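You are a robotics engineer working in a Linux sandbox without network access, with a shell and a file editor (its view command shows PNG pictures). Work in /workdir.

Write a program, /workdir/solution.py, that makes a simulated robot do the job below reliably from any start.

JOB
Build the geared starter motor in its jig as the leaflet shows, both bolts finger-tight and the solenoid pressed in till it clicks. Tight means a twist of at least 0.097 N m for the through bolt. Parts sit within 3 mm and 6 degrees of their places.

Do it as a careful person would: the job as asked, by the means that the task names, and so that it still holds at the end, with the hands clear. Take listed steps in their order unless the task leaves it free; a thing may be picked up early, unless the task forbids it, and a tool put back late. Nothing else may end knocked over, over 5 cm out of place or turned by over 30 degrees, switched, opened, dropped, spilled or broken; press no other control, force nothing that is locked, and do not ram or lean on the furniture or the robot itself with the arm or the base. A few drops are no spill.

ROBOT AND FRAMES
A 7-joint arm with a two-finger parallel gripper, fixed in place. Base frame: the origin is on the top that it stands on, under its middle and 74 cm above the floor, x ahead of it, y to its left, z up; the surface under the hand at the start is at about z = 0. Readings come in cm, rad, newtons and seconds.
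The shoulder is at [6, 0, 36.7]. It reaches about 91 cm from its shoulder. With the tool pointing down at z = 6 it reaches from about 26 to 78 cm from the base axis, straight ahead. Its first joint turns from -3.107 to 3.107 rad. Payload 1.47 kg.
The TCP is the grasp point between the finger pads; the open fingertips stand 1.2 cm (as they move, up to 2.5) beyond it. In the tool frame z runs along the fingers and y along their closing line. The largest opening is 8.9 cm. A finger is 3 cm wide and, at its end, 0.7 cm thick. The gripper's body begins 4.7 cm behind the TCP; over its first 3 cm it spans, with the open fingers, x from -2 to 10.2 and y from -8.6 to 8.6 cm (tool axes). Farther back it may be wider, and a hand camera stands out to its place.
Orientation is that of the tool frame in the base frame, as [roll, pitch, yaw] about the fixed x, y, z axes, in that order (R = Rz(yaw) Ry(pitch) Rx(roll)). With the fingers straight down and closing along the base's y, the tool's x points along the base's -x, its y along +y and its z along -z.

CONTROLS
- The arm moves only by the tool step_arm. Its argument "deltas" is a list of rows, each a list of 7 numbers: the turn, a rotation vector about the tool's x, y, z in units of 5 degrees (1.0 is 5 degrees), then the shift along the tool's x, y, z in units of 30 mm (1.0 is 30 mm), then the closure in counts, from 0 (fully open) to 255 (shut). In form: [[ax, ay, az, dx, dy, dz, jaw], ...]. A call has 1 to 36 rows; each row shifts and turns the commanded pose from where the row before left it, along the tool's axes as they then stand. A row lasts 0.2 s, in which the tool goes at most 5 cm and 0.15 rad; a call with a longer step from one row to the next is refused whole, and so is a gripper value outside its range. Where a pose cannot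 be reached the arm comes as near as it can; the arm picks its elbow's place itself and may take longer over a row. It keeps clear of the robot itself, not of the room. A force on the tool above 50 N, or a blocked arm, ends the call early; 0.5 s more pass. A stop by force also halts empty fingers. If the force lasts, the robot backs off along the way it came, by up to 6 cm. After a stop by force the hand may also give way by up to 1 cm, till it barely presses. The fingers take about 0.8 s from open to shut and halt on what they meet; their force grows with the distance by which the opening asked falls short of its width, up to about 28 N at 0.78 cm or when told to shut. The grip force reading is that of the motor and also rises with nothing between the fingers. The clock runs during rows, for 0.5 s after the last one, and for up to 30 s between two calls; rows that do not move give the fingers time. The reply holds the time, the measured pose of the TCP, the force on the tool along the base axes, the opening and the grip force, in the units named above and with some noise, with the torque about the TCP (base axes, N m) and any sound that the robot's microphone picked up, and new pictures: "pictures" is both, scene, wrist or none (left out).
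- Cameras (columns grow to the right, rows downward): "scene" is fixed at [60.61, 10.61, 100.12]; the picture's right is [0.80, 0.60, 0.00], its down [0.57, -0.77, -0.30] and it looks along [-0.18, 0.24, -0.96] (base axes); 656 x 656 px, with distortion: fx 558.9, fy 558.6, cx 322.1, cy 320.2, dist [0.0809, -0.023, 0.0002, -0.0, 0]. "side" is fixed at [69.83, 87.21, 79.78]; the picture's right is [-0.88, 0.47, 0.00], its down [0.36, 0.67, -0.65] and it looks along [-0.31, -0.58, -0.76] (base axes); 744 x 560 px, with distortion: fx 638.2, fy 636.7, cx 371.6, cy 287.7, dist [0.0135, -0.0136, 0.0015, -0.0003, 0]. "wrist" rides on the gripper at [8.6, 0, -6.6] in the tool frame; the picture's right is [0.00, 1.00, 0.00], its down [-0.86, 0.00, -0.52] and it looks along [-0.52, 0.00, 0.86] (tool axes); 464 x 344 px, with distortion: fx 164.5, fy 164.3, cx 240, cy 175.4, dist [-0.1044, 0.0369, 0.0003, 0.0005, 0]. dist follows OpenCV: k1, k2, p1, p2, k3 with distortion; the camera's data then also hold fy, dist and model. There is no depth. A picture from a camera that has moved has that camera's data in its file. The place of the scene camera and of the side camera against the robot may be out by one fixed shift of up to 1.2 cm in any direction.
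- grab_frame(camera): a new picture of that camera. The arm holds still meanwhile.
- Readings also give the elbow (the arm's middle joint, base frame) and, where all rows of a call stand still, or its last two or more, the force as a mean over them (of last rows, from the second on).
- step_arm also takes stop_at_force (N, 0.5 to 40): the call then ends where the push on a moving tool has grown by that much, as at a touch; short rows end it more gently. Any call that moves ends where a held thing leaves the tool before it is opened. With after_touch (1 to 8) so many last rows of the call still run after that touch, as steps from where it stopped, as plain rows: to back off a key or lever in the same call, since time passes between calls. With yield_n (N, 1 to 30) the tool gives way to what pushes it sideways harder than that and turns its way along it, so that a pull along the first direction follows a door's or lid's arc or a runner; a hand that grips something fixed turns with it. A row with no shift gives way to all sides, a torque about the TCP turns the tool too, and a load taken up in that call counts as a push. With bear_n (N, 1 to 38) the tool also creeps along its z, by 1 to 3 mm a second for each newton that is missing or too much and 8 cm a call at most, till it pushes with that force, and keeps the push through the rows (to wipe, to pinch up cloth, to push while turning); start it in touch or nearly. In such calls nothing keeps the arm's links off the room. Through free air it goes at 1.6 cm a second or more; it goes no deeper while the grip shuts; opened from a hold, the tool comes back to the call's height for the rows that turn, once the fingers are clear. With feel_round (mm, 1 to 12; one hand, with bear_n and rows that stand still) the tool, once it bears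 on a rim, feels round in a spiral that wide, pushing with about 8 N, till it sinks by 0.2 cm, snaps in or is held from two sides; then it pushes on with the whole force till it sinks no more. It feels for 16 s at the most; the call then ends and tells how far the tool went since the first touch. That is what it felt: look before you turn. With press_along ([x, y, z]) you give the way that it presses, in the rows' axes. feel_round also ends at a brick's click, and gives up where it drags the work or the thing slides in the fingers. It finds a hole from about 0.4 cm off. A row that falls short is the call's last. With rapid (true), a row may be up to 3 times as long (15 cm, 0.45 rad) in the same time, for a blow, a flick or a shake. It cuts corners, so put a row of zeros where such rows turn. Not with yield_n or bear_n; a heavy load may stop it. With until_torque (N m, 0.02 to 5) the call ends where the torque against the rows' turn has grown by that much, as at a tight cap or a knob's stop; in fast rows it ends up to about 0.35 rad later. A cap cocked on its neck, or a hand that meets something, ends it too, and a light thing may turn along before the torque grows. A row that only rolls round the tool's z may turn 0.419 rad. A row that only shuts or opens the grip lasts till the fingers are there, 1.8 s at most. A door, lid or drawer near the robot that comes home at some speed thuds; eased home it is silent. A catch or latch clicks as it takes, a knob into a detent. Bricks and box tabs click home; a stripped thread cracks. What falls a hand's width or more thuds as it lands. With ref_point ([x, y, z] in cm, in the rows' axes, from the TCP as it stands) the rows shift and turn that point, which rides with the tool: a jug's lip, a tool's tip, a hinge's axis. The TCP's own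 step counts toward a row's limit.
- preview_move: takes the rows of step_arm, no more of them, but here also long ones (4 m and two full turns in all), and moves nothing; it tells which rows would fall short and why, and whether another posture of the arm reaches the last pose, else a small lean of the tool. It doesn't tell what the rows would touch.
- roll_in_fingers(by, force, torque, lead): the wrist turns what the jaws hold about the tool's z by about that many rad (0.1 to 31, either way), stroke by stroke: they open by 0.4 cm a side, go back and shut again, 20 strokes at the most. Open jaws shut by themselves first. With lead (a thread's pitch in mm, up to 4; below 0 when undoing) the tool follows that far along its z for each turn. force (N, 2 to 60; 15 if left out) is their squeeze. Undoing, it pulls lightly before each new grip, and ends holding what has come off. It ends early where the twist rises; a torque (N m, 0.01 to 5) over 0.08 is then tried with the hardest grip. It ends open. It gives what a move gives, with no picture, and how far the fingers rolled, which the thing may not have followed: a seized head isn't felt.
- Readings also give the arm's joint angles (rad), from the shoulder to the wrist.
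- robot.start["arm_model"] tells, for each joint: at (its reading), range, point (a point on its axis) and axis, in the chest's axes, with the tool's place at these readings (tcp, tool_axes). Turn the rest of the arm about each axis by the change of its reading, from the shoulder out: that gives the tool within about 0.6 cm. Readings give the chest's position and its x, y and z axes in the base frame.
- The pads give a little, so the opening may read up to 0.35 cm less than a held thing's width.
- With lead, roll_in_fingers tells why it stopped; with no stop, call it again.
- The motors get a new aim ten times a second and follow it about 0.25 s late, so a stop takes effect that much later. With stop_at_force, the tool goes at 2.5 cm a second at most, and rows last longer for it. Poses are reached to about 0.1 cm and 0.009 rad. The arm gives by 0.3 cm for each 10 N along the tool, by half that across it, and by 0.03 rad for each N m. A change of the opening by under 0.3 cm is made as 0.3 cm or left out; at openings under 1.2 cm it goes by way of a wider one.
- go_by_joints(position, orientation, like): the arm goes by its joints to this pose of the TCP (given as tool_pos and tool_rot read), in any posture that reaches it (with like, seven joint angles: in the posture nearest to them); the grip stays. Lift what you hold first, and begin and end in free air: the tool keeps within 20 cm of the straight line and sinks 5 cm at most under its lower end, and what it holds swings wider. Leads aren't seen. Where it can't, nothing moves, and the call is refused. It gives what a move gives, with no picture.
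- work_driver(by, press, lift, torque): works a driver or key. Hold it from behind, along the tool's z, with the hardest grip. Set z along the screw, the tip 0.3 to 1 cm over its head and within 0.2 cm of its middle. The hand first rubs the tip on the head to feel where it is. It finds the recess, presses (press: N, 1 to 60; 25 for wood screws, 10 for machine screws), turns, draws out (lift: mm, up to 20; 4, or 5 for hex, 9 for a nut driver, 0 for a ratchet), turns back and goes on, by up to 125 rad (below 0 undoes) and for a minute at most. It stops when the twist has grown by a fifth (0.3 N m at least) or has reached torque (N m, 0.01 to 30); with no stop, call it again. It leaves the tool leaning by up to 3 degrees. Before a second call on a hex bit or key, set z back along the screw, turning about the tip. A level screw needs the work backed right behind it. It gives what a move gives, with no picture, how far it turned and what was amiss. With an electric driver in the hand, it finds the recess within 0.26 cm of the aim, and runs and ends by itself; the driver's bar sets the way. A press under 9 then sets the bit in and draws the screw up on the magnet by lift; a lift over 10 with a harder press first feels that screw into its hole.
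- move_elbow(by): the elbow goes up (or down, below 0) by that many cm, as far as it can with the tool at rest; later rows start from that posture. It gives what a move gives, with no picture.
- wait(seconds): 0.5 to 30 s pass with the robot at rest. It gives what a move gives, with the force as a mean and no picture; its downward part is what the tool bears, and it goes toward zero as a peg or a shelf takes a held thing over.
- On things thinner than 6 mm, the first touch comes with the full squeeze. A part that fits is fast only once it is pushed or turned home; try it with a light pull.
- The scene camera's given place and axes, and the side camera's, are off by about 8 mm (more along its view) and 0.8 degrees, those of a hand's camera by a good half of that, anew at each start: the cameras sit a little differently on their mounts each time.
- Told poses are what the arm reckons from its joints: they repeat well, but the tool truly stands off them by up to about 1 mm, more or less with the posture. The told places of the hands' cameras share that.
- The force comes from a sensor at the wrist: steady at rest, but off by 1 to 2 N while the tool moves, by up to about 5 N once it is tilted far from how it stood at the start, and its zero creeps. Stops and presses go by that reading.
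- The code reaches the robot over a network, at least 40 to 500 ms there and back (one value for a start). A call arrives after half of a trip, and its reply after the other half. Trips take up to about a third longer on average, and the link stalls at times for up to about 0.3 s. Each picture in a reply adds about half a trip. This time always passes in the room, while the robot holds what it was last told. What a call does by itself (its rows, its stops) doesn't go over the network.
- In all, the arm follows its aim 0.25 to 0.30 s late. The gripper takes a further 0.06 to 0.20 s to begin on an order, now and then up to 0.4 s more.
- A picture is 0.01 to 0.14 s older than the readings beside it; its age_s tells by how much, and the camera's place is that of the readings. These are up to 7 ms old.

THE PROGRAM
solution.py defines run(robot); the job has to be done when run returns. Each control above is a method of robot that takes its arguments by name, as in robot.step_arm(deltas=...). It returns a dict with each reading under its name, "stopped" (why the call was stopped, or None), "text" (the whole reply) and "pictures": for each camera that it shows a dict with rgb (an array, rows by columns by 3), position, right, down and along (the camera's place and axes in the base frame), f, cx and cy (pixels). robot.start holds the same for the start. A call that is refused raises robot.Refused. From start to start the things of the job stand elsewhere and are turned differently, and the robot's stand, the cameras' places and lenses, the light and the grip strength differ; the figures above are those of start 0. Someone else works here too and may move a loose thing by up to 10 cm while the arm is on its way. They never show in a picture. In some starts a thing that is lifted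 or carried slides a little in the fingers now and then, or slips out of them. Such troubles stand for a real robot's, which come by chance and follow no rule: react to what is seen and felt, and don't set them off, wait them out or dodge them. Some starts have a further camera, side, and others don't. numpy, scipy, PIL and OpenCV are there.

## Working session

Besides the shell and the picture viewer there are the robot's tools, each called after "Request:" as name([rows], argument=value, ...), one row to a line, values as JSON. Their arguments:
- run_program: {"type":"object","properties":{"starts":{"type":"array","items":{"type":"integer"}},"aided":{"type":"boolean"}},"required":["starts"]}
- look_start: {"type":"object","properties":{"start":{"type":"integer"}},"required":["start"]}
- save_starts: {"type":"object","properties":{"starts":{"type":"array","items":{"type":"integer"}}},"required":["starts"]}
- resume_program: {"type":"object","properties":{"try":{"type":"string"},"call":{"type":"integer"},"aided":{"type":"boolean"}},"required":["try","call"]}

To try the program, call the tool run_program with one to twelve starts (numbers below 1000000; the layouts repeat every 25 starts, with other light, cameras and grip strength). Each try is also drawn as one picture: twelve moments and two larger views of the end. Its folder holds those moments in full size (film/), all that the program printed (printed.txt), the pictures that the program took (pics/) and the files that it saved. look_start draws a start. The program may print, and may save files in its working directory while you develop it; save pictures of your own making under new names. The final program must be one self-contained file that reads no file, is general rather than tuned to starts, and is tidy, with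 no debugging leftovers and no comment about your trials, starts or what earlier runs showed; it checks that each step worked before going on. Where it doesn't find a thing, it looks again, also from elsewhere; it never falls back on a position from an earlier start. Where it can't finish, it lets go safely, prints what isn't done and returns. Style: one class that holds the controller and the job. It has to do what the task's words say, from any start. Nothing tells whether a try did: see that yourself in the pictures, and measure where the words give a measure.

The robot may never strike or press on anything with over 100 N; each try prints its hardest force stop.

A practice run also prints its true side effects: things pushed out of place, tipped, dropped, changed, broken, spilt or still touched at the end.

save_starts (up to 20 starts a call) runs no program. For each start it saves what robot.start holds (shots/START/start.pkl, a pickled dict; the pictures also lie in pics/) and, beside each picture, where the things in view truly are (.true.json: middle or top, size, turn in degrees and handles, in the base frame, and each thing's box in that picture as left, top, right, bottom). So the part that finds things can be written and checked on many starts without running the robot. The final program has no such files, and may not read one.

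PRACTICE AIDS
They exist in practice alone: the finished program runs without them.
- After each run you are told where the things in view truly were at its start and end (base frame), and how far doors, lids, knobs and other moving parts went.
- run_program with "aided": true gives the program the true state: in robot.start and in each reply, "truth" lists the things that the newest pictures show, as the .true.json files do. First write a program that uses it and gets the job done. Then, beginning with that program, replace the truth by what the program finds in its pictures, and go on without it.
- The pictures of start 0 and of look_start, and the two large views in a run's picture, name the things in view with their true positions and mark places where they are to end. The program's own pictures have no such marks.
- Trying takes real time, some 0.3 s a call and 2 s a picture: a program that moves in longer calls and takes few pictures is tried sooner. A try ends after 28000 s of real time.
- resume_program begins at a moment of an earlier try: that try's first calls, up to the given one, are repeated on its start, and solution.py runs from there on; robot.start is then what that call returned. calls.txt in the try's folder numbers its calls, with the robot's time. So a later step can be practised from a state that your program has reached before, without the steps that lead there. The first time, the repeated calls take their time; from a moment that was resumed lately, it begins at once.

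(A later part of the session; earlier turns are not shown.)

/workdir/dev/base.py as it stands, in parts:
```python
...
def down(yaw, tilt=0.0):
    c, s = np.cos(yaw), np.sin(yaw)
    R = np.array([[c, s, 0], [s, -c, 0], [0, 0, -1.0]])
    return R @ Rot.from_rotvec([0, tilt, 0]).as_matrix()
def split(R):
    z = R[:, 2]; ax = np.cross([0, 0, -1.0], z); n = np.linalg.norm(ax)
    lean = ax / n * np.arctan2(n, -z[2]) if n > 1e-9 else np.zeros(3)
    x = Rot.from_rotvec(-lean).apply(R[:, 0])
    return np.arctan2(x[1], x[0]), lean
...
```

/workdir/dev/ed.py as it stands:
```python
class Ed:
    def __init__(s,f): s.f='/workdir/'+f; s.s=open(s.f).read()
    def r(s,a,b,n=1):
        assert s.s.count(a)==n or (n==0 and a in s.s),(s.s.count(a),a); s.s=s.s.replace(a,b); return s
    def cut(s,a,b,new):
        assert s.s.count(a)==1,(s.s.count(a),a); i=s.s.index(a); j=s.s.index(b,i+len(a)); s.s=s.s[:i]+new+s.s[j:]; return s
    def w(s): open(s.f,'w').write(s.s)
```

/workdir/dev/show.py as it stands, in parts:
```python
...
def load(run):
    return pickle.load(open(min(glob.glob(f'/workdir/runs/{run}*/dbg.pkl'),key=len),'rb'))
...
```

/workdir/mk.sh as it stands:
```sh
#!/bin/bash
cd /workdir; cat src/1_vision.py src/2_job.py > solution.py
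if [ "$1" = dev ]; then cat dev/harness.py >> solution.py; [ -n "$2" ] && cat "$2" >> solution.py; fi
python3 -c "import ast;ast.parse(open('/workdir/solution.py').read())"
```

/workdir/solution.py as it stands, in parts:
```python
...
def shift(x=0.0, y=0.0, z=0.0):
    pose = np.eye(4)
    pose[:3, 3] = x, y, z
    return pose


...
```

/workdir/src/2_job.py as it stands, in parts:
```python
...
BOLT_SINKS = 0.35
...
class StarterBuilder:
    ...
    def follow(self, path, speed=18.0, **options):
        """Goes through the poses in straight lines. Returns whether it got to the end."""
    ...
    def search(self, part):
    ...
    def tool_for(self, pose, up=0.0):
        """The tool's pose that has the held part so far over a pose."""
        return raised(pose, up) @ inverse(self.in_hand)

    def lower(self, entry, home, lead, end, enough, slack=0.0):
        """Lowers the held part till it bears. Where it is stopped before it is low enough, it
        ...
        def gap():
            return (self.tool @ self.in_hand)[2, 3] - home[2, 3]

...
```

```bash
cd /workdir && sed -n 660,995p src/2_job.py
```

```text
        for centre in centres:
            view = self.look_at(centre, 0.0, 16.0)
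            if view is not None:
                yield from self.traces_of(part, view, [centre])

    def search(self, part):
        tried = []
        for point in self.leads(part):
            roofed = cast(self.fixed, point + 50 * UP, -UP[None])[0][0] < 44
            fresh = all(np.linalg.norm(point - old) > 3 for old in tried)
            if fresh and self.on_bench(point, 3) and not roofed:
                tried.append(point)
                if self.inspect(part, point):
                    self.hint_at(part.model)
                    return True
        print(f'The {part.name} is not to be seen.')
        return False

    def vantage(self, point):
        """The place over which the hand's camera, turned to any side, sees a point best."""
        things, targets = self.things(), point + heading(HEXAGON)

        def hidden(aside):
            eyes = point + aside + CAMERA[0] * heading(HEXAGON) + 20 * UP
            return np.linalg.norm(aside) / 40 + np.mean(
                [cast(things, eye, unit(targets - eye))[0] < np.linalg.norm(targets - eye, axis=1)
                 for eye in eyes])

        return point + min([np.zeros(3), *(10 * heading(ROUND[::2]))], key=hidden)

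    def inspect(self, part, point):
        """Looks at a place from three sides and notes the part if it is there."""
        place = self.vantage(point) if point[2] < 4 else point
        views, seat = [], self.seat_of(part)
        for yaw in np.copysign(2.1, polar(self.tool)[3]) * np.r_[1, 0, -1]:
            view = self.look_at(place, yaw)
            if view is not None:
                views.append(view)
            elif self.reply['stopped']:
                break
        guesses = [hint.pose for hint in (Thing(part.model, self.jig @ seat), *self.hints)
                   if hint.model is part.model and np.linalg.norm(middle_of(hint) - point) < 7]
        if len(views) < 2:
            return False
        pose = find_any_way_up(views, part.model, period_of(part), point, guesses, self.things())
        if pose is None:
            return False
        pose = self.settled(part, pose)
        if in_seat(part, self.jig @ seat, pose):
            run_in = np.clip(part.seat - pose[2, 3], 0, THREAD_LENGTH * (part.model is BOLT))
            self.built[part.name] = raised(seat, -run_in)
        else:
            self.loose.append(Sighting(part.model, pose, 3.0))
        return True

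    def settled(self, part, pose):
        """The pose made upright and put on the bench, where it is nearly so."""
        middle, axis = middle_of(Thing(part.model, pose)), pose[:3, 2]
        if tilt_of(pose) > lie_of(part, pose):
            pose, axis = turn_about(middle, np.pi * pose[:3, 0]) @ pose, -axis
        if tilt_of(pose) < 0.25 / np.ptp(part.model.points, axis=0).max():
            pose = turn_about(middle, swing(axis, UP)) @ pose
        points = apply(pose, part.model.points)
        gap = min(point[2] - self.floor_at(point) for point in points)
        return raised(pose, -gap) if abs(gap) < 0.22 else pose

    # ---- picking up

    def seat_of(self, part):
        """Where the part belongs, in the jig's frame."""
        number = int(part.name[-1]) - 1 if part.name[-1].isdigit() else 0
        x = y = 0.0
        if part.model is PLANET:
            outward = heading(self.outward)
            x, y, _ = PINS[np.argsort(-PINS @ outward)[number]]
        elif part.model is BOLT:
            x = BOLT_SPAN * (1 - 2 * number)
        elif part.model is SOLENOID:
            y = SOCKET_Y
        return shift(x, y, part.seat)

    def plan_place(self, part, grip, in_hand, things):
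        """The part's seat in the jig's frame, turned so that the hand has the most room."""
        seat, hand, count = self.seat_of(part), hand_model(max(grip.width, 1.2) + 0.8), part.folds or 24
        for short in np.arange(0, 0.1 + part.fallen.slides * (not grip.usual), 0.5):
            best = Fit(None, -np.inf)
            for angle in np.arange(count) * 2 * np.pi / count:
                tool = self.jig @ seat @ turn(z=angle) @ inverse(in_hand)
                if reachable(raised(tool, short)) and reachable(raised(tool, part.lead + 2)):
                    room = room_for(hand, raised(tool, short + 0.25), things, 1.0)
                    score = room + 2 * min(room, 0.3) - 0.15 * roll_cost(tool)
                    if room > (0.1 if grip.usual else 0.5) and score > best.score:
                        best = Fit(seat @ turn(z=angle), score)
            if best.pose is not None:
                return Goal(best.pose, short)
        return None

    def free_spots(self, things):
        """Places on the bench with much room round them and at a handy distance from the arm."""
        def merit(spot):
            handy = 0.4 * min(8 - abs(np.linalg.norm(spot[:2] - SHOULDER[:2]) - 45), 0)
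            return clearance(spot + np.outer((0.5, 6.0), UP), things, 12.0) + handy

        grid = [(x, y, 0) for x in range(-32, 41, 4) for y in range(-18, 7, 4)]
        return sorted(apply(self.jig, grid) * (1, 1, 0), key=merit, reverse=True)[:8]

    @staticmethod
    def plan_rest(part, grip, in_hand, things, spots, tilt):
        """Where to put a part on the bench so that it comes to rest with the given tilt."""
        def miss(lean):
            return abs(lie_of(part, pointing_down((0, 0, 0), 0, lean) @ in_hand) - tilt)

        hand, slack = hand_model(grip.width), 0.3 if tilt else part.fallen.rights
        leans = wrap(np.arctan2(in_hand[0, 2], -in_hand[2, 2]) + np.arange(128) * np.pi / 64)
        for off, lean in sorted((miss(lean) + abs(lean) / 50, lean) for lean in leans[abs(leans) < 1.15]):
            tool, short = pointing_down((0, 0, 0), 0, lean), 1.5 * (off > 0.9)
            height = -apply(tool @ in_hand, part.model.points)[:, 2].min()
            if off > slack or room_over_bench(hand, raised(tool, height + short)) < 0.1:
                continue
            for spot, yaw in itertools.product(spots, (1.4, -1.4, 0.7, -0.7, 0.0)):
                tool = pointing_down(spot + height * UP, azimuth(spot) + yaw, lean)
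                if (reachable(tool) and reachable(raised(tool, 12))
                        and room_for(hand, raised(tool, short + 1), things, 1.5) > 1
                        and clearance(apply(tool @ in_hand, part.model.points), things) > 1.5):
                    return Goal(tool @ in_hand, short)
        return None

    def plan_grasp(self, part, seen):
        """The best grip on a loose part, and whether it takes the part straight into the jig.
        If none does, it is one for standing the part on the bench, or else for laying it there."""
        things = self.things(seen)
        spots, yaw_now = self.free_spots(things), polar(self.tool)[3]

        def room_along(way, hand, tool):
            room = np.inf
            for distance in (0, 1.5, 3, 6, 9):
                pose = shift(*distance * way) @ tool
                room = min(room, room_for(hand, pose, things, 1.5) if reachable(raised(pose, 4)) else 0)
                if room < 0.1:
                    break
            return room

        @lru_cache(None)
        def merit(number):
            grip = grips[number]
            tool, closed = seen.pose @ grip.tool, hand_model(grip.width + 0.3)
            room = room_over_bench(hand_model(grip.width), tool)
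            near = things if grip.usual else things + [Thing(*seen[:2])]
            if room < 0.1 or not reachable(tool) or room_round([Thing(closed, tool)], near, 0.1) < 0.03:
                return -np.inf
            rooms = ((room_along(way, hand_model(grip.opening), tool), way) for way in ways_out(tool))
            on_way, way = next((option for option in rooms if option[0] >= 0.1), (-np.inf, UP))
            grips[number], room = grip._replace(way=way), min(room, on_way)
            eye = apply(tool, CAMERA)
            sight = apply(seen.pose, grip.pivot * UP) - eye
            hidden = cast(things, eye, unit(sight[None]), 0.7)[0][0] < np.linalg.norm(sight) - 1.5
            return (room + 4 * min(room, 0.5) - grip.cost - roll_cost(tool) - 0.8 * hidden
                    - 0.1 * abs(polar(tool)[3] - yaw_now)
                    - sum(apart(tool, old) < 2 and np.linalg.norm(spin_of(inverse(old) @ tool)) < 0.4
                          for old in self.tried_grasps))

        def best_grip(serves):
            best, most = None, -np.inf
            for number in np.argsort([grip.cost for grip in grips]):
                if 3.5 - grips[number].cost > most and merit(number) > most and serves(grips[number]):
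                    best, most = grips[number], merit(number)
            return best

        def goes_in(grip):
            return ((grip.usual or not part.fallen.rights and grip.tool[2, 2] < -0.4)
                    and self.plan_place(part, grip, inverse(grip.tool), things))

        def rests(tilt):
            return lambda grip: self.plan_rest(part, grip, inverse(grip.tool), things, spots, tilt)

        grips = list(usual_grips(part)) if tilt_of(seen.pose) < 0.6 else []
        chosen = best_grip(goes_in)
        if chosen is None:
            grips += other_grips(part, seen.pose)
            chosen = best_grip(goes_in)
        if chosen is not None:
            return chosen, True
        chosen = part.fallen.rights and best_grip(rests(0.0)) or best_grip(rests(part.fallen.tilt))
        if chosen is None:
            raise Trouble(f'the hand cannot get at the {part.name}')
        return chosen, False

    def choose(self, part):
        """The likeliest of the loose parts of that kind that the hand can take, and its plan."""
        options = [seen for seen in self.loose if seen.model is part.model]
        options.sort(key=lambda seen: apart(seen.pose, self.tool) / 10 * (seen.score > 1) - 4 * seen.score)
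        for seen in options:
            with suppress(Trouble):
                return seen, *self.plan_grasp(part, seen)
        for seen in options:
            self.doubt(seen)
        raise Trouble(f'no {part.name} is seen where the hand gets at it')

    def doubt(self, seen):
        """Has a part looked for anew, beginning where it seemed to be."""
        self.forget(seen)
        self.hints.append(Thing(*seen[:2]))

    def hover(self, seen, grip):
        grasp, top = seen.pose @ grip.tool, points_of([seen[:2]])[:, 2].max()
        low = apply(grasp, fingertip(grip.width) * UP)[2]
        self.jaw = jaw_for(grip.opening)
        self.travel(shift(*(max(top + 2, TRAVEL_HEIGHT) - low) * grip.way) @ grasp)

    def pick(self, part):
        """Takes up a part. Returns whether it is held so that it can go into the jig."""
        if abs(self.reply['joint angles'][2]) > 1.3:
            self.unwind()
        seen, grip, goes_in = self.choose(part)
        for _ in range(6):
            self.hover(seen, grip)
            above, before = self.look(), seen.pose
            self.confirm(above, part, seen)
            self.review(above, before)
            if self.missing(TALLEST) > 0:
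                raise Trouble(f'the {TALLEST.name} is no longer where it stood')
            seen, grip, goes_in = self.choose(part)
            if apart(seen.pose, before) < 1.5:
                break
        self.hover(seen, grip)
        try:
            self.take(part, seen, grip, above)
        except Trouble:
            self.tried_grasps.append(seen.pose @ grip.tool)
            self.doubt(seen)
            raise
        upward, in_jig = grip.usual and grip.way[2] > 0.8, apart(seen.pose, self.jig) < 7
        way = seen.pose[:3, 2] if upward else grip.way
        lift = max(3.2 if upward and part.model is not BOLT else 6.0, (part.lead + 1) * in_jig)
        if self.threaded(part, seen.pose):
            lift = 1.8 if part.model is BOLT else 0.3
        path = [shift(*up * way) @ self.aim for up in (0.2, 0.6, 1.2, lift) if up <= lift]
        if not (self.follow(path, 2.5, stop_at_force=15) if in_jig else self.follow(path, 8.0)):
            raise Trouble(f'the {part.name} did not come up')
        return goes_in

    def threaded(self, part, pose):
        """Whether a part is a bolt that is through the end cover, or the cover with one through it."""
        if part.model is COVER:
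            return apart(pose, self.jig) < 3 and any(bolt.name in self.built for bolt in BOLTS)
        return through_cover(part, self.jig @ self.seat_of(part), pose)

    def take(self, part, seen, grip, above):
        """Goes down round a part, closes on it and finds how it sits in the fingers."""
        grasp = seen.pose @ grip.tool
        if not self.follow([grasp], 2.5, stop_at_force=5):
            if self.tool[2, 3] > grasp[2, 3] + 0.2:
                raise Trouble(f'the fingers met something beside the {part.name}')
            self.follow([raised(self.aim, 0.15)], 2.0)
        near, thing, others = self.look(), Thing(*seen[:2]), self.things(seen)
        keyed = bool(period_of(part)) or not grip.usual
        in_view = share_in_view(near, thing, others) > 0.25
        sigmas = [0.2, 0.2, 0.06, 0, 0, 0.1 * keyed]
        if in_view and self.stands_free(seen) and fit_pose([near], thing, others, sigmas).score < 0.4:
            raise Trouble(f'the {part.name} is not between the fingers')
        fit = fit_pose([above, near][:1 + in_view], thing, others, sigmas)
        self.grip(-1)
        view = self.look()
        if abs(self.opening - grip.width) > min(0.35, grip.width / 3):
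            raise Trouble(f'the fingers did not close on the {part.name}')
        self.forget(seen)
        pose = self.tool @ squared(part, grip, inverse(self.tool) @ (fit if fit.score > 0.3 else seen).pose)
        fit = fit_pose([view], Thing(part.model, pose), others, [0.1, 0.1, 0.01, 0.01, 0.01, 0.008])
        self.held, self.hold, self.taken_from = part, grip, seen.pose
        self.in_hand = inverse(self.tool) @ (fit.pose if in_view and fit.score > 0.4 else pose)

    def holding(self):
        return self.held is not None and self.opening > self.hold.width - 0.45

    def check_grip(self):
        if not self.holding():
            raise Trouble(f'the {self.held.name} has slipped')

    def see_held(self, view):
        """Finds how the part sits in the fingers now."""
        self.check_grip()
        part, others, usual = self.held, self.things('held'), self.hold.usual
        if part.model is BOLT:
            return self.see_bolt_tip(view)
        keyed, thing = usual and bool(period_of(part)), Thing(part.model, self.tool @ self.in_hand)
        pinch = self.tool @ shift(*apply(self.in_hand, self.hold.pivot * UP))
        sigmas = [0.1, 0.1, 0.01, 0.01, 0.01, 0.01 * keyed] if usual else [0.1, 0.1, 0.05, 0.01, 0.02, 0]
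        fit = fit_pose([view], thing, others, sigmas, frame=pinch)
        slides = [pinch @ shift(x, 0, z) @ turn(y=angle) @ inverse(pinch)
                  for x in np.arange(-0.72, 0.73, 0.08) for z in np.arange(-0.4, 0.9, 0.08)
                  for angle in np.arange(-0.3, 0.31, 0.03)]
        slid = fit_pose([view], thing._replace(pose=edge_scan(view, thing, others, slides)), others,
                        [0.3, 0.1, 0.3, 0.01, 0.1, 0.1 * keyed], frame=pinch)
        before, after = (project(view, apply(pose, thing.model.points)) for pose in (fit.pose, slid.pose))
        if slid.score > fit.score + 0.1 and np.linalg.norm(after - before, axis=1).max() > 2:
            fit = slid
        if fit.score >= 0.4:
            self.in_hand = inverse(self.tool) @ fit.pose
        elif usual:
            raise Trouble(f'the {part.name} is not seen in the fingers')

    def see_bolt_tip(self, view):
        """A held bolt can only tilt straight towards the camera or away from it, which shows
        in nothing but where its colour ends."""
        pose, eye = self.tool @ self.in_hand, view.pose[:3, 3]
        head, tip = apply(pose, 12.1 * UP), pose[:3, 3]
        across = np.cross(unit(tip - head), unit(eye - tip)) @ self.tool[:3, 1]
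        if abs(across) < 0.2:
            return
        axis, angles = np.sign(across) * self.tool[:3, 1], np.arange(-0.35, 0.35, 0.002)
        tips = head + Rotation.from_rotvec(np.outer(angles, axis)).apply(tip - head)
        end = np.argmax(sample(view.maps[GOLD], project(view, tips)[None])[0] < 0.3)
        angle = angles[end] - 0.008
        if end and abs(angle) > 0.019:
            self.in_hand = inverse(self.tool) @ turn_about(head, angle * axis) @ pose

    # ---- putting in

    def line_up(self, part, seat):
        """Looks from over the seat. Gives the seat shifted into line with the pin or hole that
        the part meets first."""
        view = self.look()
        self.see_held(view)
        if self.hold.usual or share_in_view(view, Thing(JIG, self.jig), self.things('jig')) > 0.5:
            self.see_jig(view)
        entry = seat[:3, 3]
        if part.model is PLANET:
            entry = apply(self.see_carrier(view), entry)
        elif part.model is BOLT:
            cover = self.see_built(view, PARTS['end cover'])
            if cover.score < 0.55:
                self.strike_off(PARTS['end cover'])
                raise Trouble('the end cover has moved')
            entry = apply(cover.pose @ inverse(self.built['end cover']), entry + part.lead * UP)
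        return self.jig @ shift(*(entry - seat[:3, 3])[:2]) @ seat
```

```bash
cd /workdir && ls runs | tail -12; cat runs/038*/printed.txt | cut -c1-220 | head -40; cat dev/harness.py | head -90
```

```text
031_start60
031_start64
031_start65
031_start68
031_start73
032_start73
033_start73
034_start73
035_start73
036_start60
037_start60
038_start60
[44.67, 9.26, 20.11] [0.2, 0.3, -0.1] 1.2 None None [([41.8, 6.4, 16.1], 0, 45.0, 14.5), ([44.7, 9.3, 12.2], 0, 30.0, 5.9)]
[44.67, 9.25, 20.12] [0.3, 0.3, -0.2] 1.2 None None [([41.8, 6.4, 16.1], 0, 45.0, 14.5), ([44.7, 9.3, 12.2], 0, 30.0, 5.9)]
[44.64, 9.27, 20.01] [0.2, 0.2, -0.2] 1.2 None None [([41.8, 6.3, 16.1], 0, 47.0, 14.5), ([44.6, 9.2, 12.1], 0, 31.0, 5.8)]
[44.65, 9.24, 19.88] [0.2, 0.2, 0.1] 1.2 None None [([41.8, 6.3, 16.1], 0, 46.0, 14.5), ([44.6, 9.2, 12.0], 0, 31.0, 5.7)]
[44.65, 9.24, 19.88] [0.1, 0.2, -0.1] 1.2 None None [([41.8, 6.3, 16.1], 0, 46.0, 14.5), ([44.6, 9.2, 12.0], 0, 31.0, 5.7)]
[44.63, 9.27, 19.8] [-1.3, 0.7, 1.3] 1.2 None None [([41.8, 6.3, 16.1], 0, 46.0, 14.5), ([44.5, 9.2, 11.9], 0, 31.0, 5.6)]
[44.64, 9.28, 19.71] [0.0, 0.3, 0.3] 2.07 None None [([41.8, 6.3, 16.1], 0, 46.0, 14.5), ([44.5, 9.2, 11.9], 0, 31.0, 5.6)]


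# ================================================================== DEV HARNESS
import pickle, traceback, functools, os, time
np.set_printoptions(precision=3, suppress=True, linewidth=220)
_SKIP = ('t', 'tool_pos', 'tool_rot', 'wrist_force', 'torque', 'grip_width', 'gripper_force', 'joint angles', 'elbow', 'chest position', 'chest axes', 'taken', 'mean force')
_G = dict(n=0, truth=None, b=None, views=[], pic=0)
def _p6(T):
    l = swing(UP, T[:3, 2]); return np.r_[T[:3, 3], np.degrees(l[:2]), np.degrees(yaw_of(turn(*-l) @ T))].round(2)
class _Log:
    def __init__(s, r): s.r = r; s.start = r.start; s.Refused = r.Refused
    def __getattr__(s, name):
        f = getattr(s.r, name)
        def g(**k):
            try: o = f(**k)
            except s.Refused as e:
                print('   REFUSED', name, e); _G['n'] += 1; raise
            _G['n'] += 1
            if o.get('pictures'): _G['pic'] = _G['n']
            if o.get('truth') and o.get('pictures'): _G['truth'] = o['truth']
            a = {x: (len(y) if x == 'deltas' else np.round(y, 2).tolist() if isinstance(y, (list, float)) else y) for x, y in k.items() if x not in ('like', 'position', 'orientation')}
            ex = [l for l in o['text'].split('\n') if l.split(':')[0] not in _SKIP and not l.startswith('joints allow')]
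            if 'tool_pos' in o:
                print(f"  #{_G['n']} t{o['t']} {name[:4]}", *[f'{x[:4]}={y}' for x, y in a.items()], 'p', o['tool_pos'], 'F', o['wrist_force'], 'Tz', o['torque'][2], 'w', o['grip_width'], o['gripper_force'], 'e', round(o['elbow'][2]), *[o['joint angles']] * ('short by' in o['text']), *[x.split(': the force on the tool changed by')[0] for x in ex])
            else: print(f"  #{_G['n']}", name, a, *ex)
            return o
        return g
def _wrapf(name, after):
    f = globals()[name]
    @functools.wraps(f)
    def g(*a, **k):
        r = f(*a, **k); after(r, *a, **k); return r
    globals()[name] = g
def _wrapm(name, after=None, before=None):
    f = getattr(StarterBuilder, name, None)
    if f is None: return
    def g(s, *a, **k):
        if before: before(s, *a, **k)
        try: r = f(s, *a, **k)
        except Trouble as e:
            if not getattr(e, 'told', 0): print('!! TROUBLE in', name, _G['n'], ':', e); e.told = 1
            raise
        if after: after(s, r, *a, **k)
        return r
    setattr(StarterBuilder, name, g)
def _mname(m):
    return next((p.name.rstrip(' 123') for p in PARTS.values() if p.model is m), 'jig' if m is JIG else 'through bolt' if m is BOLT_HEAD else '?')
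def _fit_after(r, views, thing, others, sigmas, *a, **k):
    if views[0].focal[0] > 300 or _G.get('quiet'): return
    n = _mname(thing.model); tr = ''
    c = apply(r.pose, (0, 0, thing.model.points[:, 2].max() / 2))
    T = [t for t in (_G['truth'] or []) if t['name'] == n]
    if T:
        t = min(T, key=lambda t: np.linalg.norm(c - t['centre'])); tr = f"truth {t['centre']} foot {t['foot_top_z'][0]} yaw {t['yaw']} tilt {t['tilt']}"
    print(f"    fit {n} {r.score:.2f}", _p6(r.pose), 'd', (r.pose[:3, 3] - thing.pose[:3, 3]).round(2), tr)
    _G['views'].append((_G['pic'], n, r.pose, r.score))
_wrapf('fit_pose', _fit_after)
_wrapf('calibrate', lambda r, *a: print('CAL mount', r[0][:3, 3], Rotation.from_matrix(r[0][:3, :3]).as_rotvec(), 'jig', _p6(r[1]), 'err', round(r[2], 3)))
_PICS = {}
def _state(s):
    d = {k: (v.copy() if isinstance(v, (dict, set, list)) else v) for k, v in s.__dict__.items() if k not in ('robot', 'reply', 'fixed', 'held', 'loose', 'hints', 'hold', 'first_pictures')}
    d['hold'] = s.hold and tuple(s.hold); d['hints'] = [(_mname(x.model), x.pose) for x in s.hints]
    d['loose'] = [(_mname(x.model), *x[1:]) for x in s.loose]
    d['fixed'] = [t.pose for t in s.fixed]; d['held'] = s.held and s.held.name
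    return d
def _keep(s, v, *a, **k):
    _PICS[_G['n']] = dict(pose=v.pose, focal=v.focal, centre=v.centre, dist=v.dist, png=cv2.imencode('.png', v.image.astype(np.uint8))[1], wrist=bool(v.hand), state=_state(s), truth=_G['truth'])
_wrapm('look', _keep); _wrapm('overview', _keep)
_STATES = {}
def _mark(tag):
    def f(s, part=None, *a, **k):
        print(f"== {tag} {part.name if part else ''} after call {_G['n']}"); _STATES[_G['n']] = _state(s)
    return f
for _n in ('pick', 'place', 'recover', 'screw', 'press_home', 'set_down', 'put_back', 'search'): _wrapm(_n, before=_mark(_n))
_wrapm('see_held', lambda s, r, *a, **k: print('    in hand', _p6(turn(x=np.pi) @ s.in_hand)))
_wrapm('plan_grasp', lambda s, r, p, seen: print('    grasp' if r[0].usual and r[1] else '!! GRASP', _G['n'], 'u' * r[0].usual, 'lean', round(np.degrees(np.arccos(-(seen.pose @ r[0].tool)[2, 2].clip(-1, 1))) * np.sign((seen.pose @ r[0].tool)[2, 0])), 'w', r[0].width, 'in', r[1], round(_p6(turn(x=np.pi) @ inverse(r[0].tool))[4])))
def _loose(s, r, *a, **k):
    now = [(_mname(x.model), *_p6(x.pose).round(1).tolist(), round(x.score, 2)) for x in s.loose]; old = _G.get('loose', []); _G['loose'] = now
    df = lambda A, B: [a for a in A if not any(a[0] == b[0] and abs(a[1] - b[1]) + abs(a[2] - b[2]) < 3 for b in B)]
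    if df(now, old) or df(old, now): print('LOOSE +', df(now, old), '-', df(old, now))
def _loose0(s, *a, **k): _G['loose'] = [(_mname(x.model), *_p6(x.pose).round(1).tolist(), round(x.score, 2)) for x in s.loose]
def _quiet(name):
    f = getattr(StarterBuilder, name)
    def g(s, *a, **k):
        q = _G.get('quiet', 0); _G['quiet'] = 1
        if not q: _loose0(s)
        try: return f(s, *a, **k)
        finally:
            _G['quiet'] = q
            if not q and name != 'inspect': _loose(s, None)
```

```bash
cd /workdir && grep -l "above 50" runs/*/printed.txt | head -20; grep -h "above 50\|rose above" runs/*/printed.txt | cut -c1-260 | head -12; ls runs/031_start73; cat dev/sum.sh
```

```text
calls.txt
dbg.pkl
film
film.png
pics
printed.txt
solution.py
#!/bin/bash
# sum.sh 015 016 ... : short digest of runs
for r in "$@"; do for d in /workdir/runs/${r}*; do echo "### $(basename $d) $(grep -oE '#[0-9]+ t[0-9]+' $d/printed.txt | tail -1)"
grep -E "^!!|^Stopped|^The |^== (set_down|put_back)|short by|REFUSED|heard: [^st]|left the|Error|passed its limit|^  File.*in [a-z]" $d/printed.txt | sed 's/  */ /g; s/ step delt=[0-9]*//; s/ F \[[^]]*\] Tz [^ ]*//; s/; the commanded pose.*//; s/!! TROUBLE in/!!/; s/ after call//; s/the held thing left the tool/LEFT/; s/^!! //; s/\[ /[/g; s/ \]/]/g' | grep -v "the arm was stopped on its way" | awk '{k=($1=="GRASP")?"G":$0} k!=p{print} {p=k}' | cut -c1-${W:-150} | head -${N:-40}
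echo "probes $(awk '/^== place/{n=0} /stop=8/{n++} /GAP/{printf "%d%s ",n,($2>.2||$2<-.2)?"("$2")":""}' $d/printed.txt)"
done; done
```

```bash
cd /workdir && grep -H "passed its limit" runs/*/printed.txt | sed 's/runs\///; s/printed.txt//' | cut -c1-330 | head -20
```

```text
014_start7/:  #12 t124.9 step delt=2 bear=8 feel=4 p [45.1, -14.56, 9.57] F [-0.3, 0.0, 1.6] Tz -0.01 w 1.6 27.3 e 62 the tool went since the first touch: [0.21, 0.22, -0.15] stops so far: 1, the hardest at 50 N stopped in row 2: the force on the tool passed its limit at 50 N (the readings are from after the stop); the commanded
017_start1/:  #238 t474.2 step delt=21 stop=8 p [38.86, 3.54, 20.08] F [-2.4, 2.2, 0.7] Tz 0.02 w 1.19 27.8 e 66 stops so far: 1, the hardest at 50 N stopped in row 19: the force on the tool passed its limit at 50 N (the readings are from after the stop); the commanded pose is now the measured one
022_start19/:  #292 t934.4 step delt=1 p [50.74, -0.34, 14.81] F [-1.0, -0.2, 2.9] Tz -0.04 w 1.27 0.0 e 64 heard: snap stops so far: 1, the hardest at 50 N stopped in row 1: the force on the tool passed its limit at 50 N (the readings are from after the stop); the commanded pose is now the measured one
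022_start22/:  #332 t780.3 step delt=10 p [43.97, -1.48, 20.08] F [-1.3, 3.6, 0.2] Tz 0.01 w 1.2 27.6 e 66 stops so far: 1, the hardest at 50 N stopped in row 4: the force on the tool passed its limit at 50 N (the readings are from after the stop); the commanded pose is now the measured one
023_start34/:  #43 t89.4 step delt=19 stop=5 p [16.54, 23.36, 4.73] F [0.7, 0.1, 0.4] Tz -0.02 w 3.2 0.2 e 64 stops so far: 1, the hardest at 50 N stopped in row 17: the force on the tool passed its limit at 50 N (the readings are from after the stop); the commanded pose is now the measured one
025_start47/:  #223 t556.6 step delt=5 stop=8 p [49.3, -6.89, 20.07] F [0.1, 0.5, -0.6] Tz 0.02 w 1.44 27.4 e 66 stops so far: 1, the hardest at 50 N stopped in row 5: the force on the tool passed its limit at 50 N (the readings are from after the stop); the commanded pose is now the measured one
```

```bash
cd /workdir && sed -n 90,140p dev/harness.py | cut -c1-260; ls dev; ls -t dev | head -5
```

```text
            if not q and name != 'inspect': _loose(s, None)
    setattr(StarterBuilder, name, g)
_quiet('inspect'); _quiet('survey'); _quiet('review'); _quiet('calibrate_hand_camera')
def _inspected(s, r, part, point):
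    T = [t for t in _G['truth'] or [] if part.name.startswith(t['name'])]
    t = min(T, key=lambda t: np.linalg.norm(point - t['centre'])) if T else None
    x = s.loose[-1] if r and part.name not in s.built else None
    if x: _G['views'].append((_G['pic'], _mname(x.model), x.pose, 1))
    print('!! INSPECT', _G['n'], *(('at', apply(inverse(s.jig), middle_of(x)).round(1), 'tilt', round(np.degrees(tilt_of(x.pose))), 'err', t and (middle_of(x) - t['centre']).round(1), t and t['tilt']) if x else (r, apply(inverse(s.jig), point).round(), t and (
_wrapm('inspect', _inspected)
def _true_in_hand(s, *a, **k):
    if not s.held: return
    c = middle_of(Thing(s.held.model, s.tool @ s.in_hand)); T = [t for t in _G['truth'] or [] if s.held.name.startswith(t['name'])]
    if T:
        t = min(T, key=lambda t: np.linalg.norm(c - t['centre'])); d = (t['centre'] - c) @ s.tool[:3, :3]
        e = round(np.degrees(tilt_of(s.tool @ s.in_hand)))
        if np.linalg.norm(d) > .22 or min(abs(t['tilt'] - e), abs(180 - t['tilt'] - e)) > 1: print('!! SLID', s.held.name, 'call', _G['n'], d.round(2), 'tilt', t['tilt'], e)
_wrapm('see_held', before=_true_in_hand)
_wrapm('lower', lambda s, r, e, h, *a, **k: print('    GAP', round((s.tool @ s.in_hand)[2, 3] - h[2, 3], 2), 'off', ((s.tool @ s.in_hand)[:2, 3] - h[:2, 3]).round(2)))
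_wrapm('see_built', lambda s, r, v, p, *a, **k: print('    SEEN', p.name, _p6(r.pose), round(r.score, 2)))
_wrapm('shank_in_view', lambda s, r, *a: print('    shank' if r > .9 else '!! SHANK', _G['n'], round(r, 2)))
_wrapm('see_carrier', lambda s, r, *a, **k: print('    carrier', round(np.degrees(yaw_of(r)), 1), [t['yaw'] for t in _G['truth'] or [] if t['name'] == 'drive shaft']))
def _restore(b, d):
    d = dict(d); b.held = PARTS.get(d.pop('held')); b.loose = [Sighting(next(p.model for p in PARTS.values() if p.name.startswith(x[0])), *x[1:]) for x in d.pop('loose')]; [d.pop(k, 0) for k in ('tool', 'opening', 'aim', 'free_moves')]
    h = d.pop('hold', None); b.hold = h and Grip(*h); b.hints = [Thing(next(p.model for p in PARTS.values() if p.name.startswith(x[0])), x[1]) for x in d.pop('hints', [])]; b.first_pictures = {'scene': None}
    b.fixed = [Thing(m, p) for m, p in zip((STAND, RACKS, LEAFLET), d.pop('fixed'))]; b.__dict__.update(d)
def _main(b): b.work()
def run(robot):
    b = StarterBuilder(_Log(robot)); _G['b'] = b; t0 = time.process_time()
    try: _main(b)
    except Exception: print('!! CRASH', *[l for l in traceback.format_exc().split('\n') if '^^' not in l and '~~' not in l][-8:], sep='\n')
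    finally:
        pickle.dump(dict(pics=_PICS, fits=_G['views'], states=_STATES), open('dbg.pkl', 'wb'))
    print('END cpu', round(time.process_time() - t0)); print(' ' * 3000)
a.png
any.pkl
base.py
c7.pkl
c7b.pkl
cal0.py
cal1.py
cal2.py
cal3.py
col.py
conf.pkl
drops.py
ed.py
harness.py
leaf.png
lib.py
m1.png
m2.py
m3.py
m4.py
m5.py
m7.pkl
m_drop.py
mkres.py
mont.py
seg.sh
show.py
slips.py
solution_030.py
sum.sh
t1.py
t_any.py
t_conf.py
t_cov.py
t_hand.py
t_head.py
t_ins.py
t_ins2.py
t_jig.py
t_pl.py
t_pl2.py
t_plan.py
t_route.py
t_scene.py
t_tip.py
t_tip2.py
t_tr.py
x.py
x_drop.py
x_drop2.py
x_noise.py
x_res.py
x_tilt.py
yaws.py
t_route.py
solution_030.py
x_res.py
t1.py
mkres.py
```

```bash
cd /workdir && cat > dev/t_rel.py <<'EOF'
import pickle,glob,re,sys,numpy as np
np.set_printoptions(precision=2,suppress=True)
rows=[]
for d in sorted(sum([glob.glob(f'runs/{r}_*') for r in sys.argv[1:]],[])):
    try: D=pickle.load(open(d+'/dbg.pkl','rb'))
    except Exception as e: continue
    txt=open(d+'/printed.txt').read()
    jig={}
    for p,n,pose,s in D['fits']:
        if n=='jig': jig[p]=(pose,s)
    P=sorted(D['pics'])
    for a,b in zip(P,P[1:]):
        sa,sb=D['pics'][a]['state'],D['pics'][b]['state']
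        if sa['held'] and 'bolt' in sa['held'] and not sb['held'] and sa['held'] in sb['built'] and a in jig and b in jig:
            seat=sb['built'][sa['held']]
            H=(jig[a][0]@seat)[:3,3]; L=(jig[b][0]@seat)[:3,3]
            seg=txt[txt.index(f'#{a} '):txt.index(f'#{b} ')]
            m=re.search(r'GAP (\S+) off \[(.*?)\]',seg)
            if not m: continue
            off=np.array(m[2].split(),float)
            nxt=[p for p in P if p>b and p in jig][:2]
            O=np.mean([(jig[p][0]@seat)[:3,3] for p in nxt],0)
            kicked='TROUBLE' in txt[txt.index(f'#{b} '):].split('== ')[0]
            rows.append(np.r_[off,(L-H),off-(L-H)[:2],(O-H)[:2],(O-L)[:2]])
            print(d[5:],b,m[1],'R-H',off,'L-H',L-H,'|R-L| %.2f'%np.linalg.norm(off-(L-H)[:2]),'|R-O| %.2f'%np.linalg.norm(off-(O-H)[:2]),'K'*kicked)
R=np.array(rows); print(len(R),np.sqrt((R**2).mean(0)).round(3).tolist())
EOF
python dev/t_rel.py 029 031 | cut -c1-130
```

```text
029_start50 197 0.28 R-H [ 0.04 -0.02] L-H [0.   0.   0.02] |R-L| 0.05 |R-O| 0.06 
029_start50 217 0.32 R-H [-0.07 -0.07] L-H [-0.01  0.   -0.04] |R-L| 0.09 |R-O| 0.07 
029_start51 216 0.31 R-H [-0.01  0.02] L-H [ 0.01 -0.   -0.01] |R-L| 0.03 |R-O| 0.04 
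029_start51 236 0.31 R-H [ 0.05 -0.03] L-H [-0.01  0.01 -0.01] |R-L| 0.07 |R-O| 0.07 
029_start52 225 0.32 R-H [-0.04  0.08] L-H [ 0.03 -0.03 -0.03] |R-L| 0.13 |R-O| 0.12 
029_start52 245 0.39 R-H [0.06 0.12] L-H [ 0.   -0.01 -0.02] |R-L| 0.14 |R-O| 0.17 
029_start53 332 0.26 R-H [ 0.06 -0.07] L-H [-0.04 -0.02 -0.02] |R-L| 0.12 |R-O| 0.10 
029_start53 355 0.24 R-H [-0.12  0.1 ] L-H [-0.01  0.04 -0.05] |R-L| 0.13 |R-O| 0.12 
029_start54 192 0.52 R-H [-0.09  0.12] L-H [ 0.04 -0.03 -0.02] |R-L| 0.19 |R-O| 0.18 
029_start54 214 0.32 R-H [0.01 0.04] L-H [-0.02  0.04 -0.02] |R-L| 0.03 |R-O| 0.01 
029_start55 274 0.34 R-H [-0.1   0.09] L-H [ 0.    0.03 -0.02] |R-L| 0.12 |R-O| 0.13 
029_start55 294 0.34 R-H [0.04 0.06] L-H [ 0.01  0.   -0.  ] |R-L| 0.07 |R-O| 0.10 
029_start56 194 0.32 R-H [0.05 0.05] L-H [ 0.01 -0.03  0.01] |R-L| 0.09 |R-O| 0.09 
029_start56 214 0.27 R-H [-0.02  0.03] L-H [-0.04 -0.02 -0.02] |R-L| 0.05 |R-O| 0.09 
029_start57 198 0.42 R-H [ 0.14 -0.07] L-H [ 0.04  0.03 -0.03] |R-L| 0.14 |R-O| 0.15 
029_start57 220 0.31 R-H [-0.07 -0.09] L-H [ 0.03 -0.02 -0.06] |R-L| 0.12 |R-O| 0.11 
029_start58 230 0.32 R-H [-0.04 -0.05] L-H [-0.01 -0.01 -0.03] |R-L| 0.05 |R-O| 0.05 
029_start58 251 0.26 R-H [ 0. -0.] L-H [-0.04  0.02 -0.01] |R-L| 0.04 |R-O| 0.03 
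029_start59 241 0.31 R-H [0.02 0.08] L-H [ 0.03 -0.03 -0.11] |R-L| 0.11 |R-O| 0.11 
029_start59 261 0.34 R-H [-0.07  0.04] L-H [-0.01  0.02 -0.04] |R-L| 0.07 |R-O| 0.11 
029_start60 269 0.31 R-H [ 0.03 -0.01] L-H [-0.03 -0.   -0.01] |R-L| 0.06 |R-O| 0.10 K
029_start60 339 0.32 R-H [0.11 0.03] L-H [ 0.   -0.02 -0.03] |R-L| 0.12 |R-O| 0.14 
029_start61 192 0.28 R-H [0.04 0.06] L-H [-0.01 -0.04  0.02] |R-L| 0.11 |R-O| 0.12 
029_start61 213 0.27 R-H [0.02 0.01] L-H [ 0.01  0.   -0.02] |R-L| 0.02 |R-O| 0.03 
031_start30 196 0.3 R-H [-0.04  0.01] L-H [ 0.01  0.02 -0.03] |R-L| 0.06 |R-O| 0.09 
031_start30 216 0.3 R-H [ 0.08 -0.03] L-H [ 0.02 -0.02  0.02] |R-L| 0.06 |R-O| 0.06 
031_start31 233 0.32 R-H [-0.   -0.07] L-H [-0.02 -0.02 -0.  ] |R-L| 0.06 |R-O| 0.02 
031_start31 253 0.32 R-H [ 0.09 -0.02] L-H [-0.03 -0.03  0.01] |R-L| 0.12 |R-O| 0.12 
031_start34 219 0.26 R-H [0.02 0.01] L-H [ 0.01  0.03 -0.01] |R-L| 0.03 |R-O| 0.02 
031_start34 240 0.3 R-H [0.02 0.09] L-H [-0.01 -0.02 -0.01] |R-L| 0.11 |R-O| 0.11 
031_start53 202 0.24 R-H [ 0.03 -0.02] L-H [ 0.01 -0.   -0.04] |R-L| 0.03 |R-O| 0.02 
031_start53 226 0.26 R-H [-0.1   0.08] L-H [-0.01  0.06 -0.07] |R-L| 0.09 |R-O| 0.10 
031_start55 202 0.25 R-H [0.05 0.06] L-H [ 0.03  0.04 -0.03] |R-L| 0.03 |R-O| 0.04 
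031_start55 222 0.28 R-H [0.   0.04] L-H [-0.02  0.01 -0.03] |R-L| 0.04 |R-O| 0.03 
031_start60 247 0.26 R-H [-0.01  0.01] L-H [ 0.01 -0.03 -0.02] |R-L| 0.05 |R-O| 0.06 
031_start60 267 0.25 R-H [-0.04  0.02] L-H [-0.01 -0.02 -0.  ] |R-L| 0.05 |R-O| 0.05 
031_start64 244 0.29 R-H [-0.03 -0.07] L-H [-0.02 -0.02 -0.02] |R-L| 0.05 |R-O| 0.05 
031_start64 266 0.3 R-H [-0.08 -0.01] L-H [-0.01  0.03 -0.01] |R-L| 0.08 |R-O| 0.10 
031_start65 197 0.26 R-H [-0.1   0.05] L-H [ 0.01 -0.   -0.02] |R-L| 0.12 |R-O| 0.18 
031_start65 219 0.25 R-H [ 0.04 -0.09] L-H [ 0.02 -0.01 -0.  ] |R-L| 0.09 |R-O| 0.08 
031_start68 198 0.3 R-H [-0.03  0.06] L-H [-0.03 -0.   -0.01] |R-L| 0.06 |R-O| 0.05 
031_start68 220 0.32 R-H [-0.03  0.03] L-H [-0.02  0.04 -0.01] |R-L| 0.01 |R-O| 0.01 
031_start73 216 0.54 R-H [-0.04  0.15] L-H [-0.01 -0.01 -0.03] |R-L| 0.17 |R-O| 0.17 K
031_start73 261 0.34 R-H [-0.03 -0.05] L-H [-0.02  0.02 -0.06] |R-L| 0.07 |R-O| 0.07 
44 [0.06, 0.063, 0.021, 0.024, 0.032, 0.062, 0.066, 0.027, 0.028, 0.021, 0.025]
```

```bash
cd /workdir && cp src/2_job.py dev/2_job_031.py && PYTHONPATH=dev python - <<'EOF'
from ed import Ed
e=Ed('src/2_job.py')
e.r("BOLT_SINKS = 0.35\n","BOLT_STOPS = (1.3, 1.1, 0.9, 0.7, 0.35)  # heights over its thread; at the last it is let go\n")
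e.r('''    def lower(self, entry, home, lead, end, enough, slack=0.0):
        """Lowers the held part till it bears. Where it is stopped before it is low enough, it
        looks whether it has slid and tries a little to each side. Returns whether it is down."""
''','''    def lower(self, entry, home, lead, stops, enough, slack=0.0):
        """Lowers the held part till it bears, and takes the aim anew at each of the stops. Where
        the part is held up before it is low enough, it looks whether it has slid and tries a
        little to each side. Returns whether it is down."""
''')
e.r("(home, lead - 0.8), (home, end)]","(home, lead - 0.8), (home, stops[0])]")
e.r('''                        1.1, stop_at_force=8)
            if gap() >= enough''','''                        1.1, stop_at_force=8)
            self.free_moves = 0
            for up in stops[1:]:
                if not self.reply['stopped']:
                    self.follow([shift(*aside) @ self.tool_for(home, up)], 1.1, stop_at_force=8)
            if gap() >= enough''')
e.r("end, enough = max(goal.short, BOLT_SINKS), part.lead - 2.0","stops, enough = np.maximum(BOLT_STOPS, goal.short), part.lead - 2.0")
e.r("end, enough = goal.short or -0.5, goal.short + 0.15","stops, enough = [goal.short or -0.5], goal.short + 0.15")
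e.r("part.lead, end, enough, slack)","part.lead, stops, enough, slack)")
e.r("self.taken_from, 6.0, -0.5, 0.8)","self.taken_from, 6.0, [-0.5], 0.8)")
e.w()
EOF
grep -n "BOLT_SINKS" -r src dev/*.py | cut -c1-100; diff dev/2_job_031.py src/2_job.py | head -60; ./mk.sh dev && python -c "import ast;ast.parse(open('solution.py').read())"
```

```text
dev/2_job_031.py:141:BOLT_SINKS = 0.35
dev/2_job_031.py:1058:            end, enough = max(goal.short, BOLT_SINKS), part.lead - 2.0
dev/solution_030.py:868:BOLT_SINKS = 0.35
dev/solution_030.py:1780:            end, enough = max(goal.short, BOLT_SINKS), part.lead - 2.0
141c141
< BOLT_SINKS = 0.35
---
> BOLT_STOPS = (1.3, 1.1, 0.9, 0.7, 0.35)  # heights over its thread; at the last it is let go
1000,1002c1000,1003
<     def lower(self, entry, home, lead, end, enough, slack=0.0):
<         """Lowers the held part till it bears. Where it is stopped before it is low enough, it
<         looks whether it has slid and tries a little to each side. Returns whether it is down."""
---
>     def lower(self, entry, home, lead, stops, enough, slack=0.0):
>         """Lowers the held part till it bears, and takes the aim anew at each of the stops. Where
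>         the part is held up before it is low enough, it looks whether it has slid and tries a
>         little to each side. Returns whether it is down."""
1006c1007
<         way = [(entry, lead + 0.4), (entry, lead - 0.55), (home, lead - 0.8), (home, end)]
---
>         way = [(entry, lead + 0.4), (entry, lead - 0.55), (home, lead - 0.8), (home, stops[0])]
1010a1012,1015
>             self.free_moves = 0
>             for up in stops[1:]:
>                 if not self.reply['stopped']:
>                     self.follow([shift(*aside) @ self.tool_for(home, up)], 1.1, stop_at_force=8)
1058c1063
<             end, enough = max(goal.short, BOLT_SINKS), part.lead - 2.0
---
>             stops, enough = np.maximum(BOLT_STOPS, goal.short), part.lead - 2.0
1060c1065
<             end, enough = goal.short or -0.5, goal.short + 0.15
---
>             stops, enough = [goal.short or -0.5], goal.short + 0.15
1063c1068
<         if not self.lower(entry, self.jig @ goal.pose, part.lead, end, enough, slack):
---
>         if not self.lower(entry, self.jig @ goal.pose, part.lead, stops, enough, slack):
1126c1131
<         if not self.lower(self.taken_from, self.taken_from, 6.0, -0.5, 0.8):
---
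>         if not self.lower(self.taken_from, self.taken_from, 6.0, [-0.5], 0.8):
```

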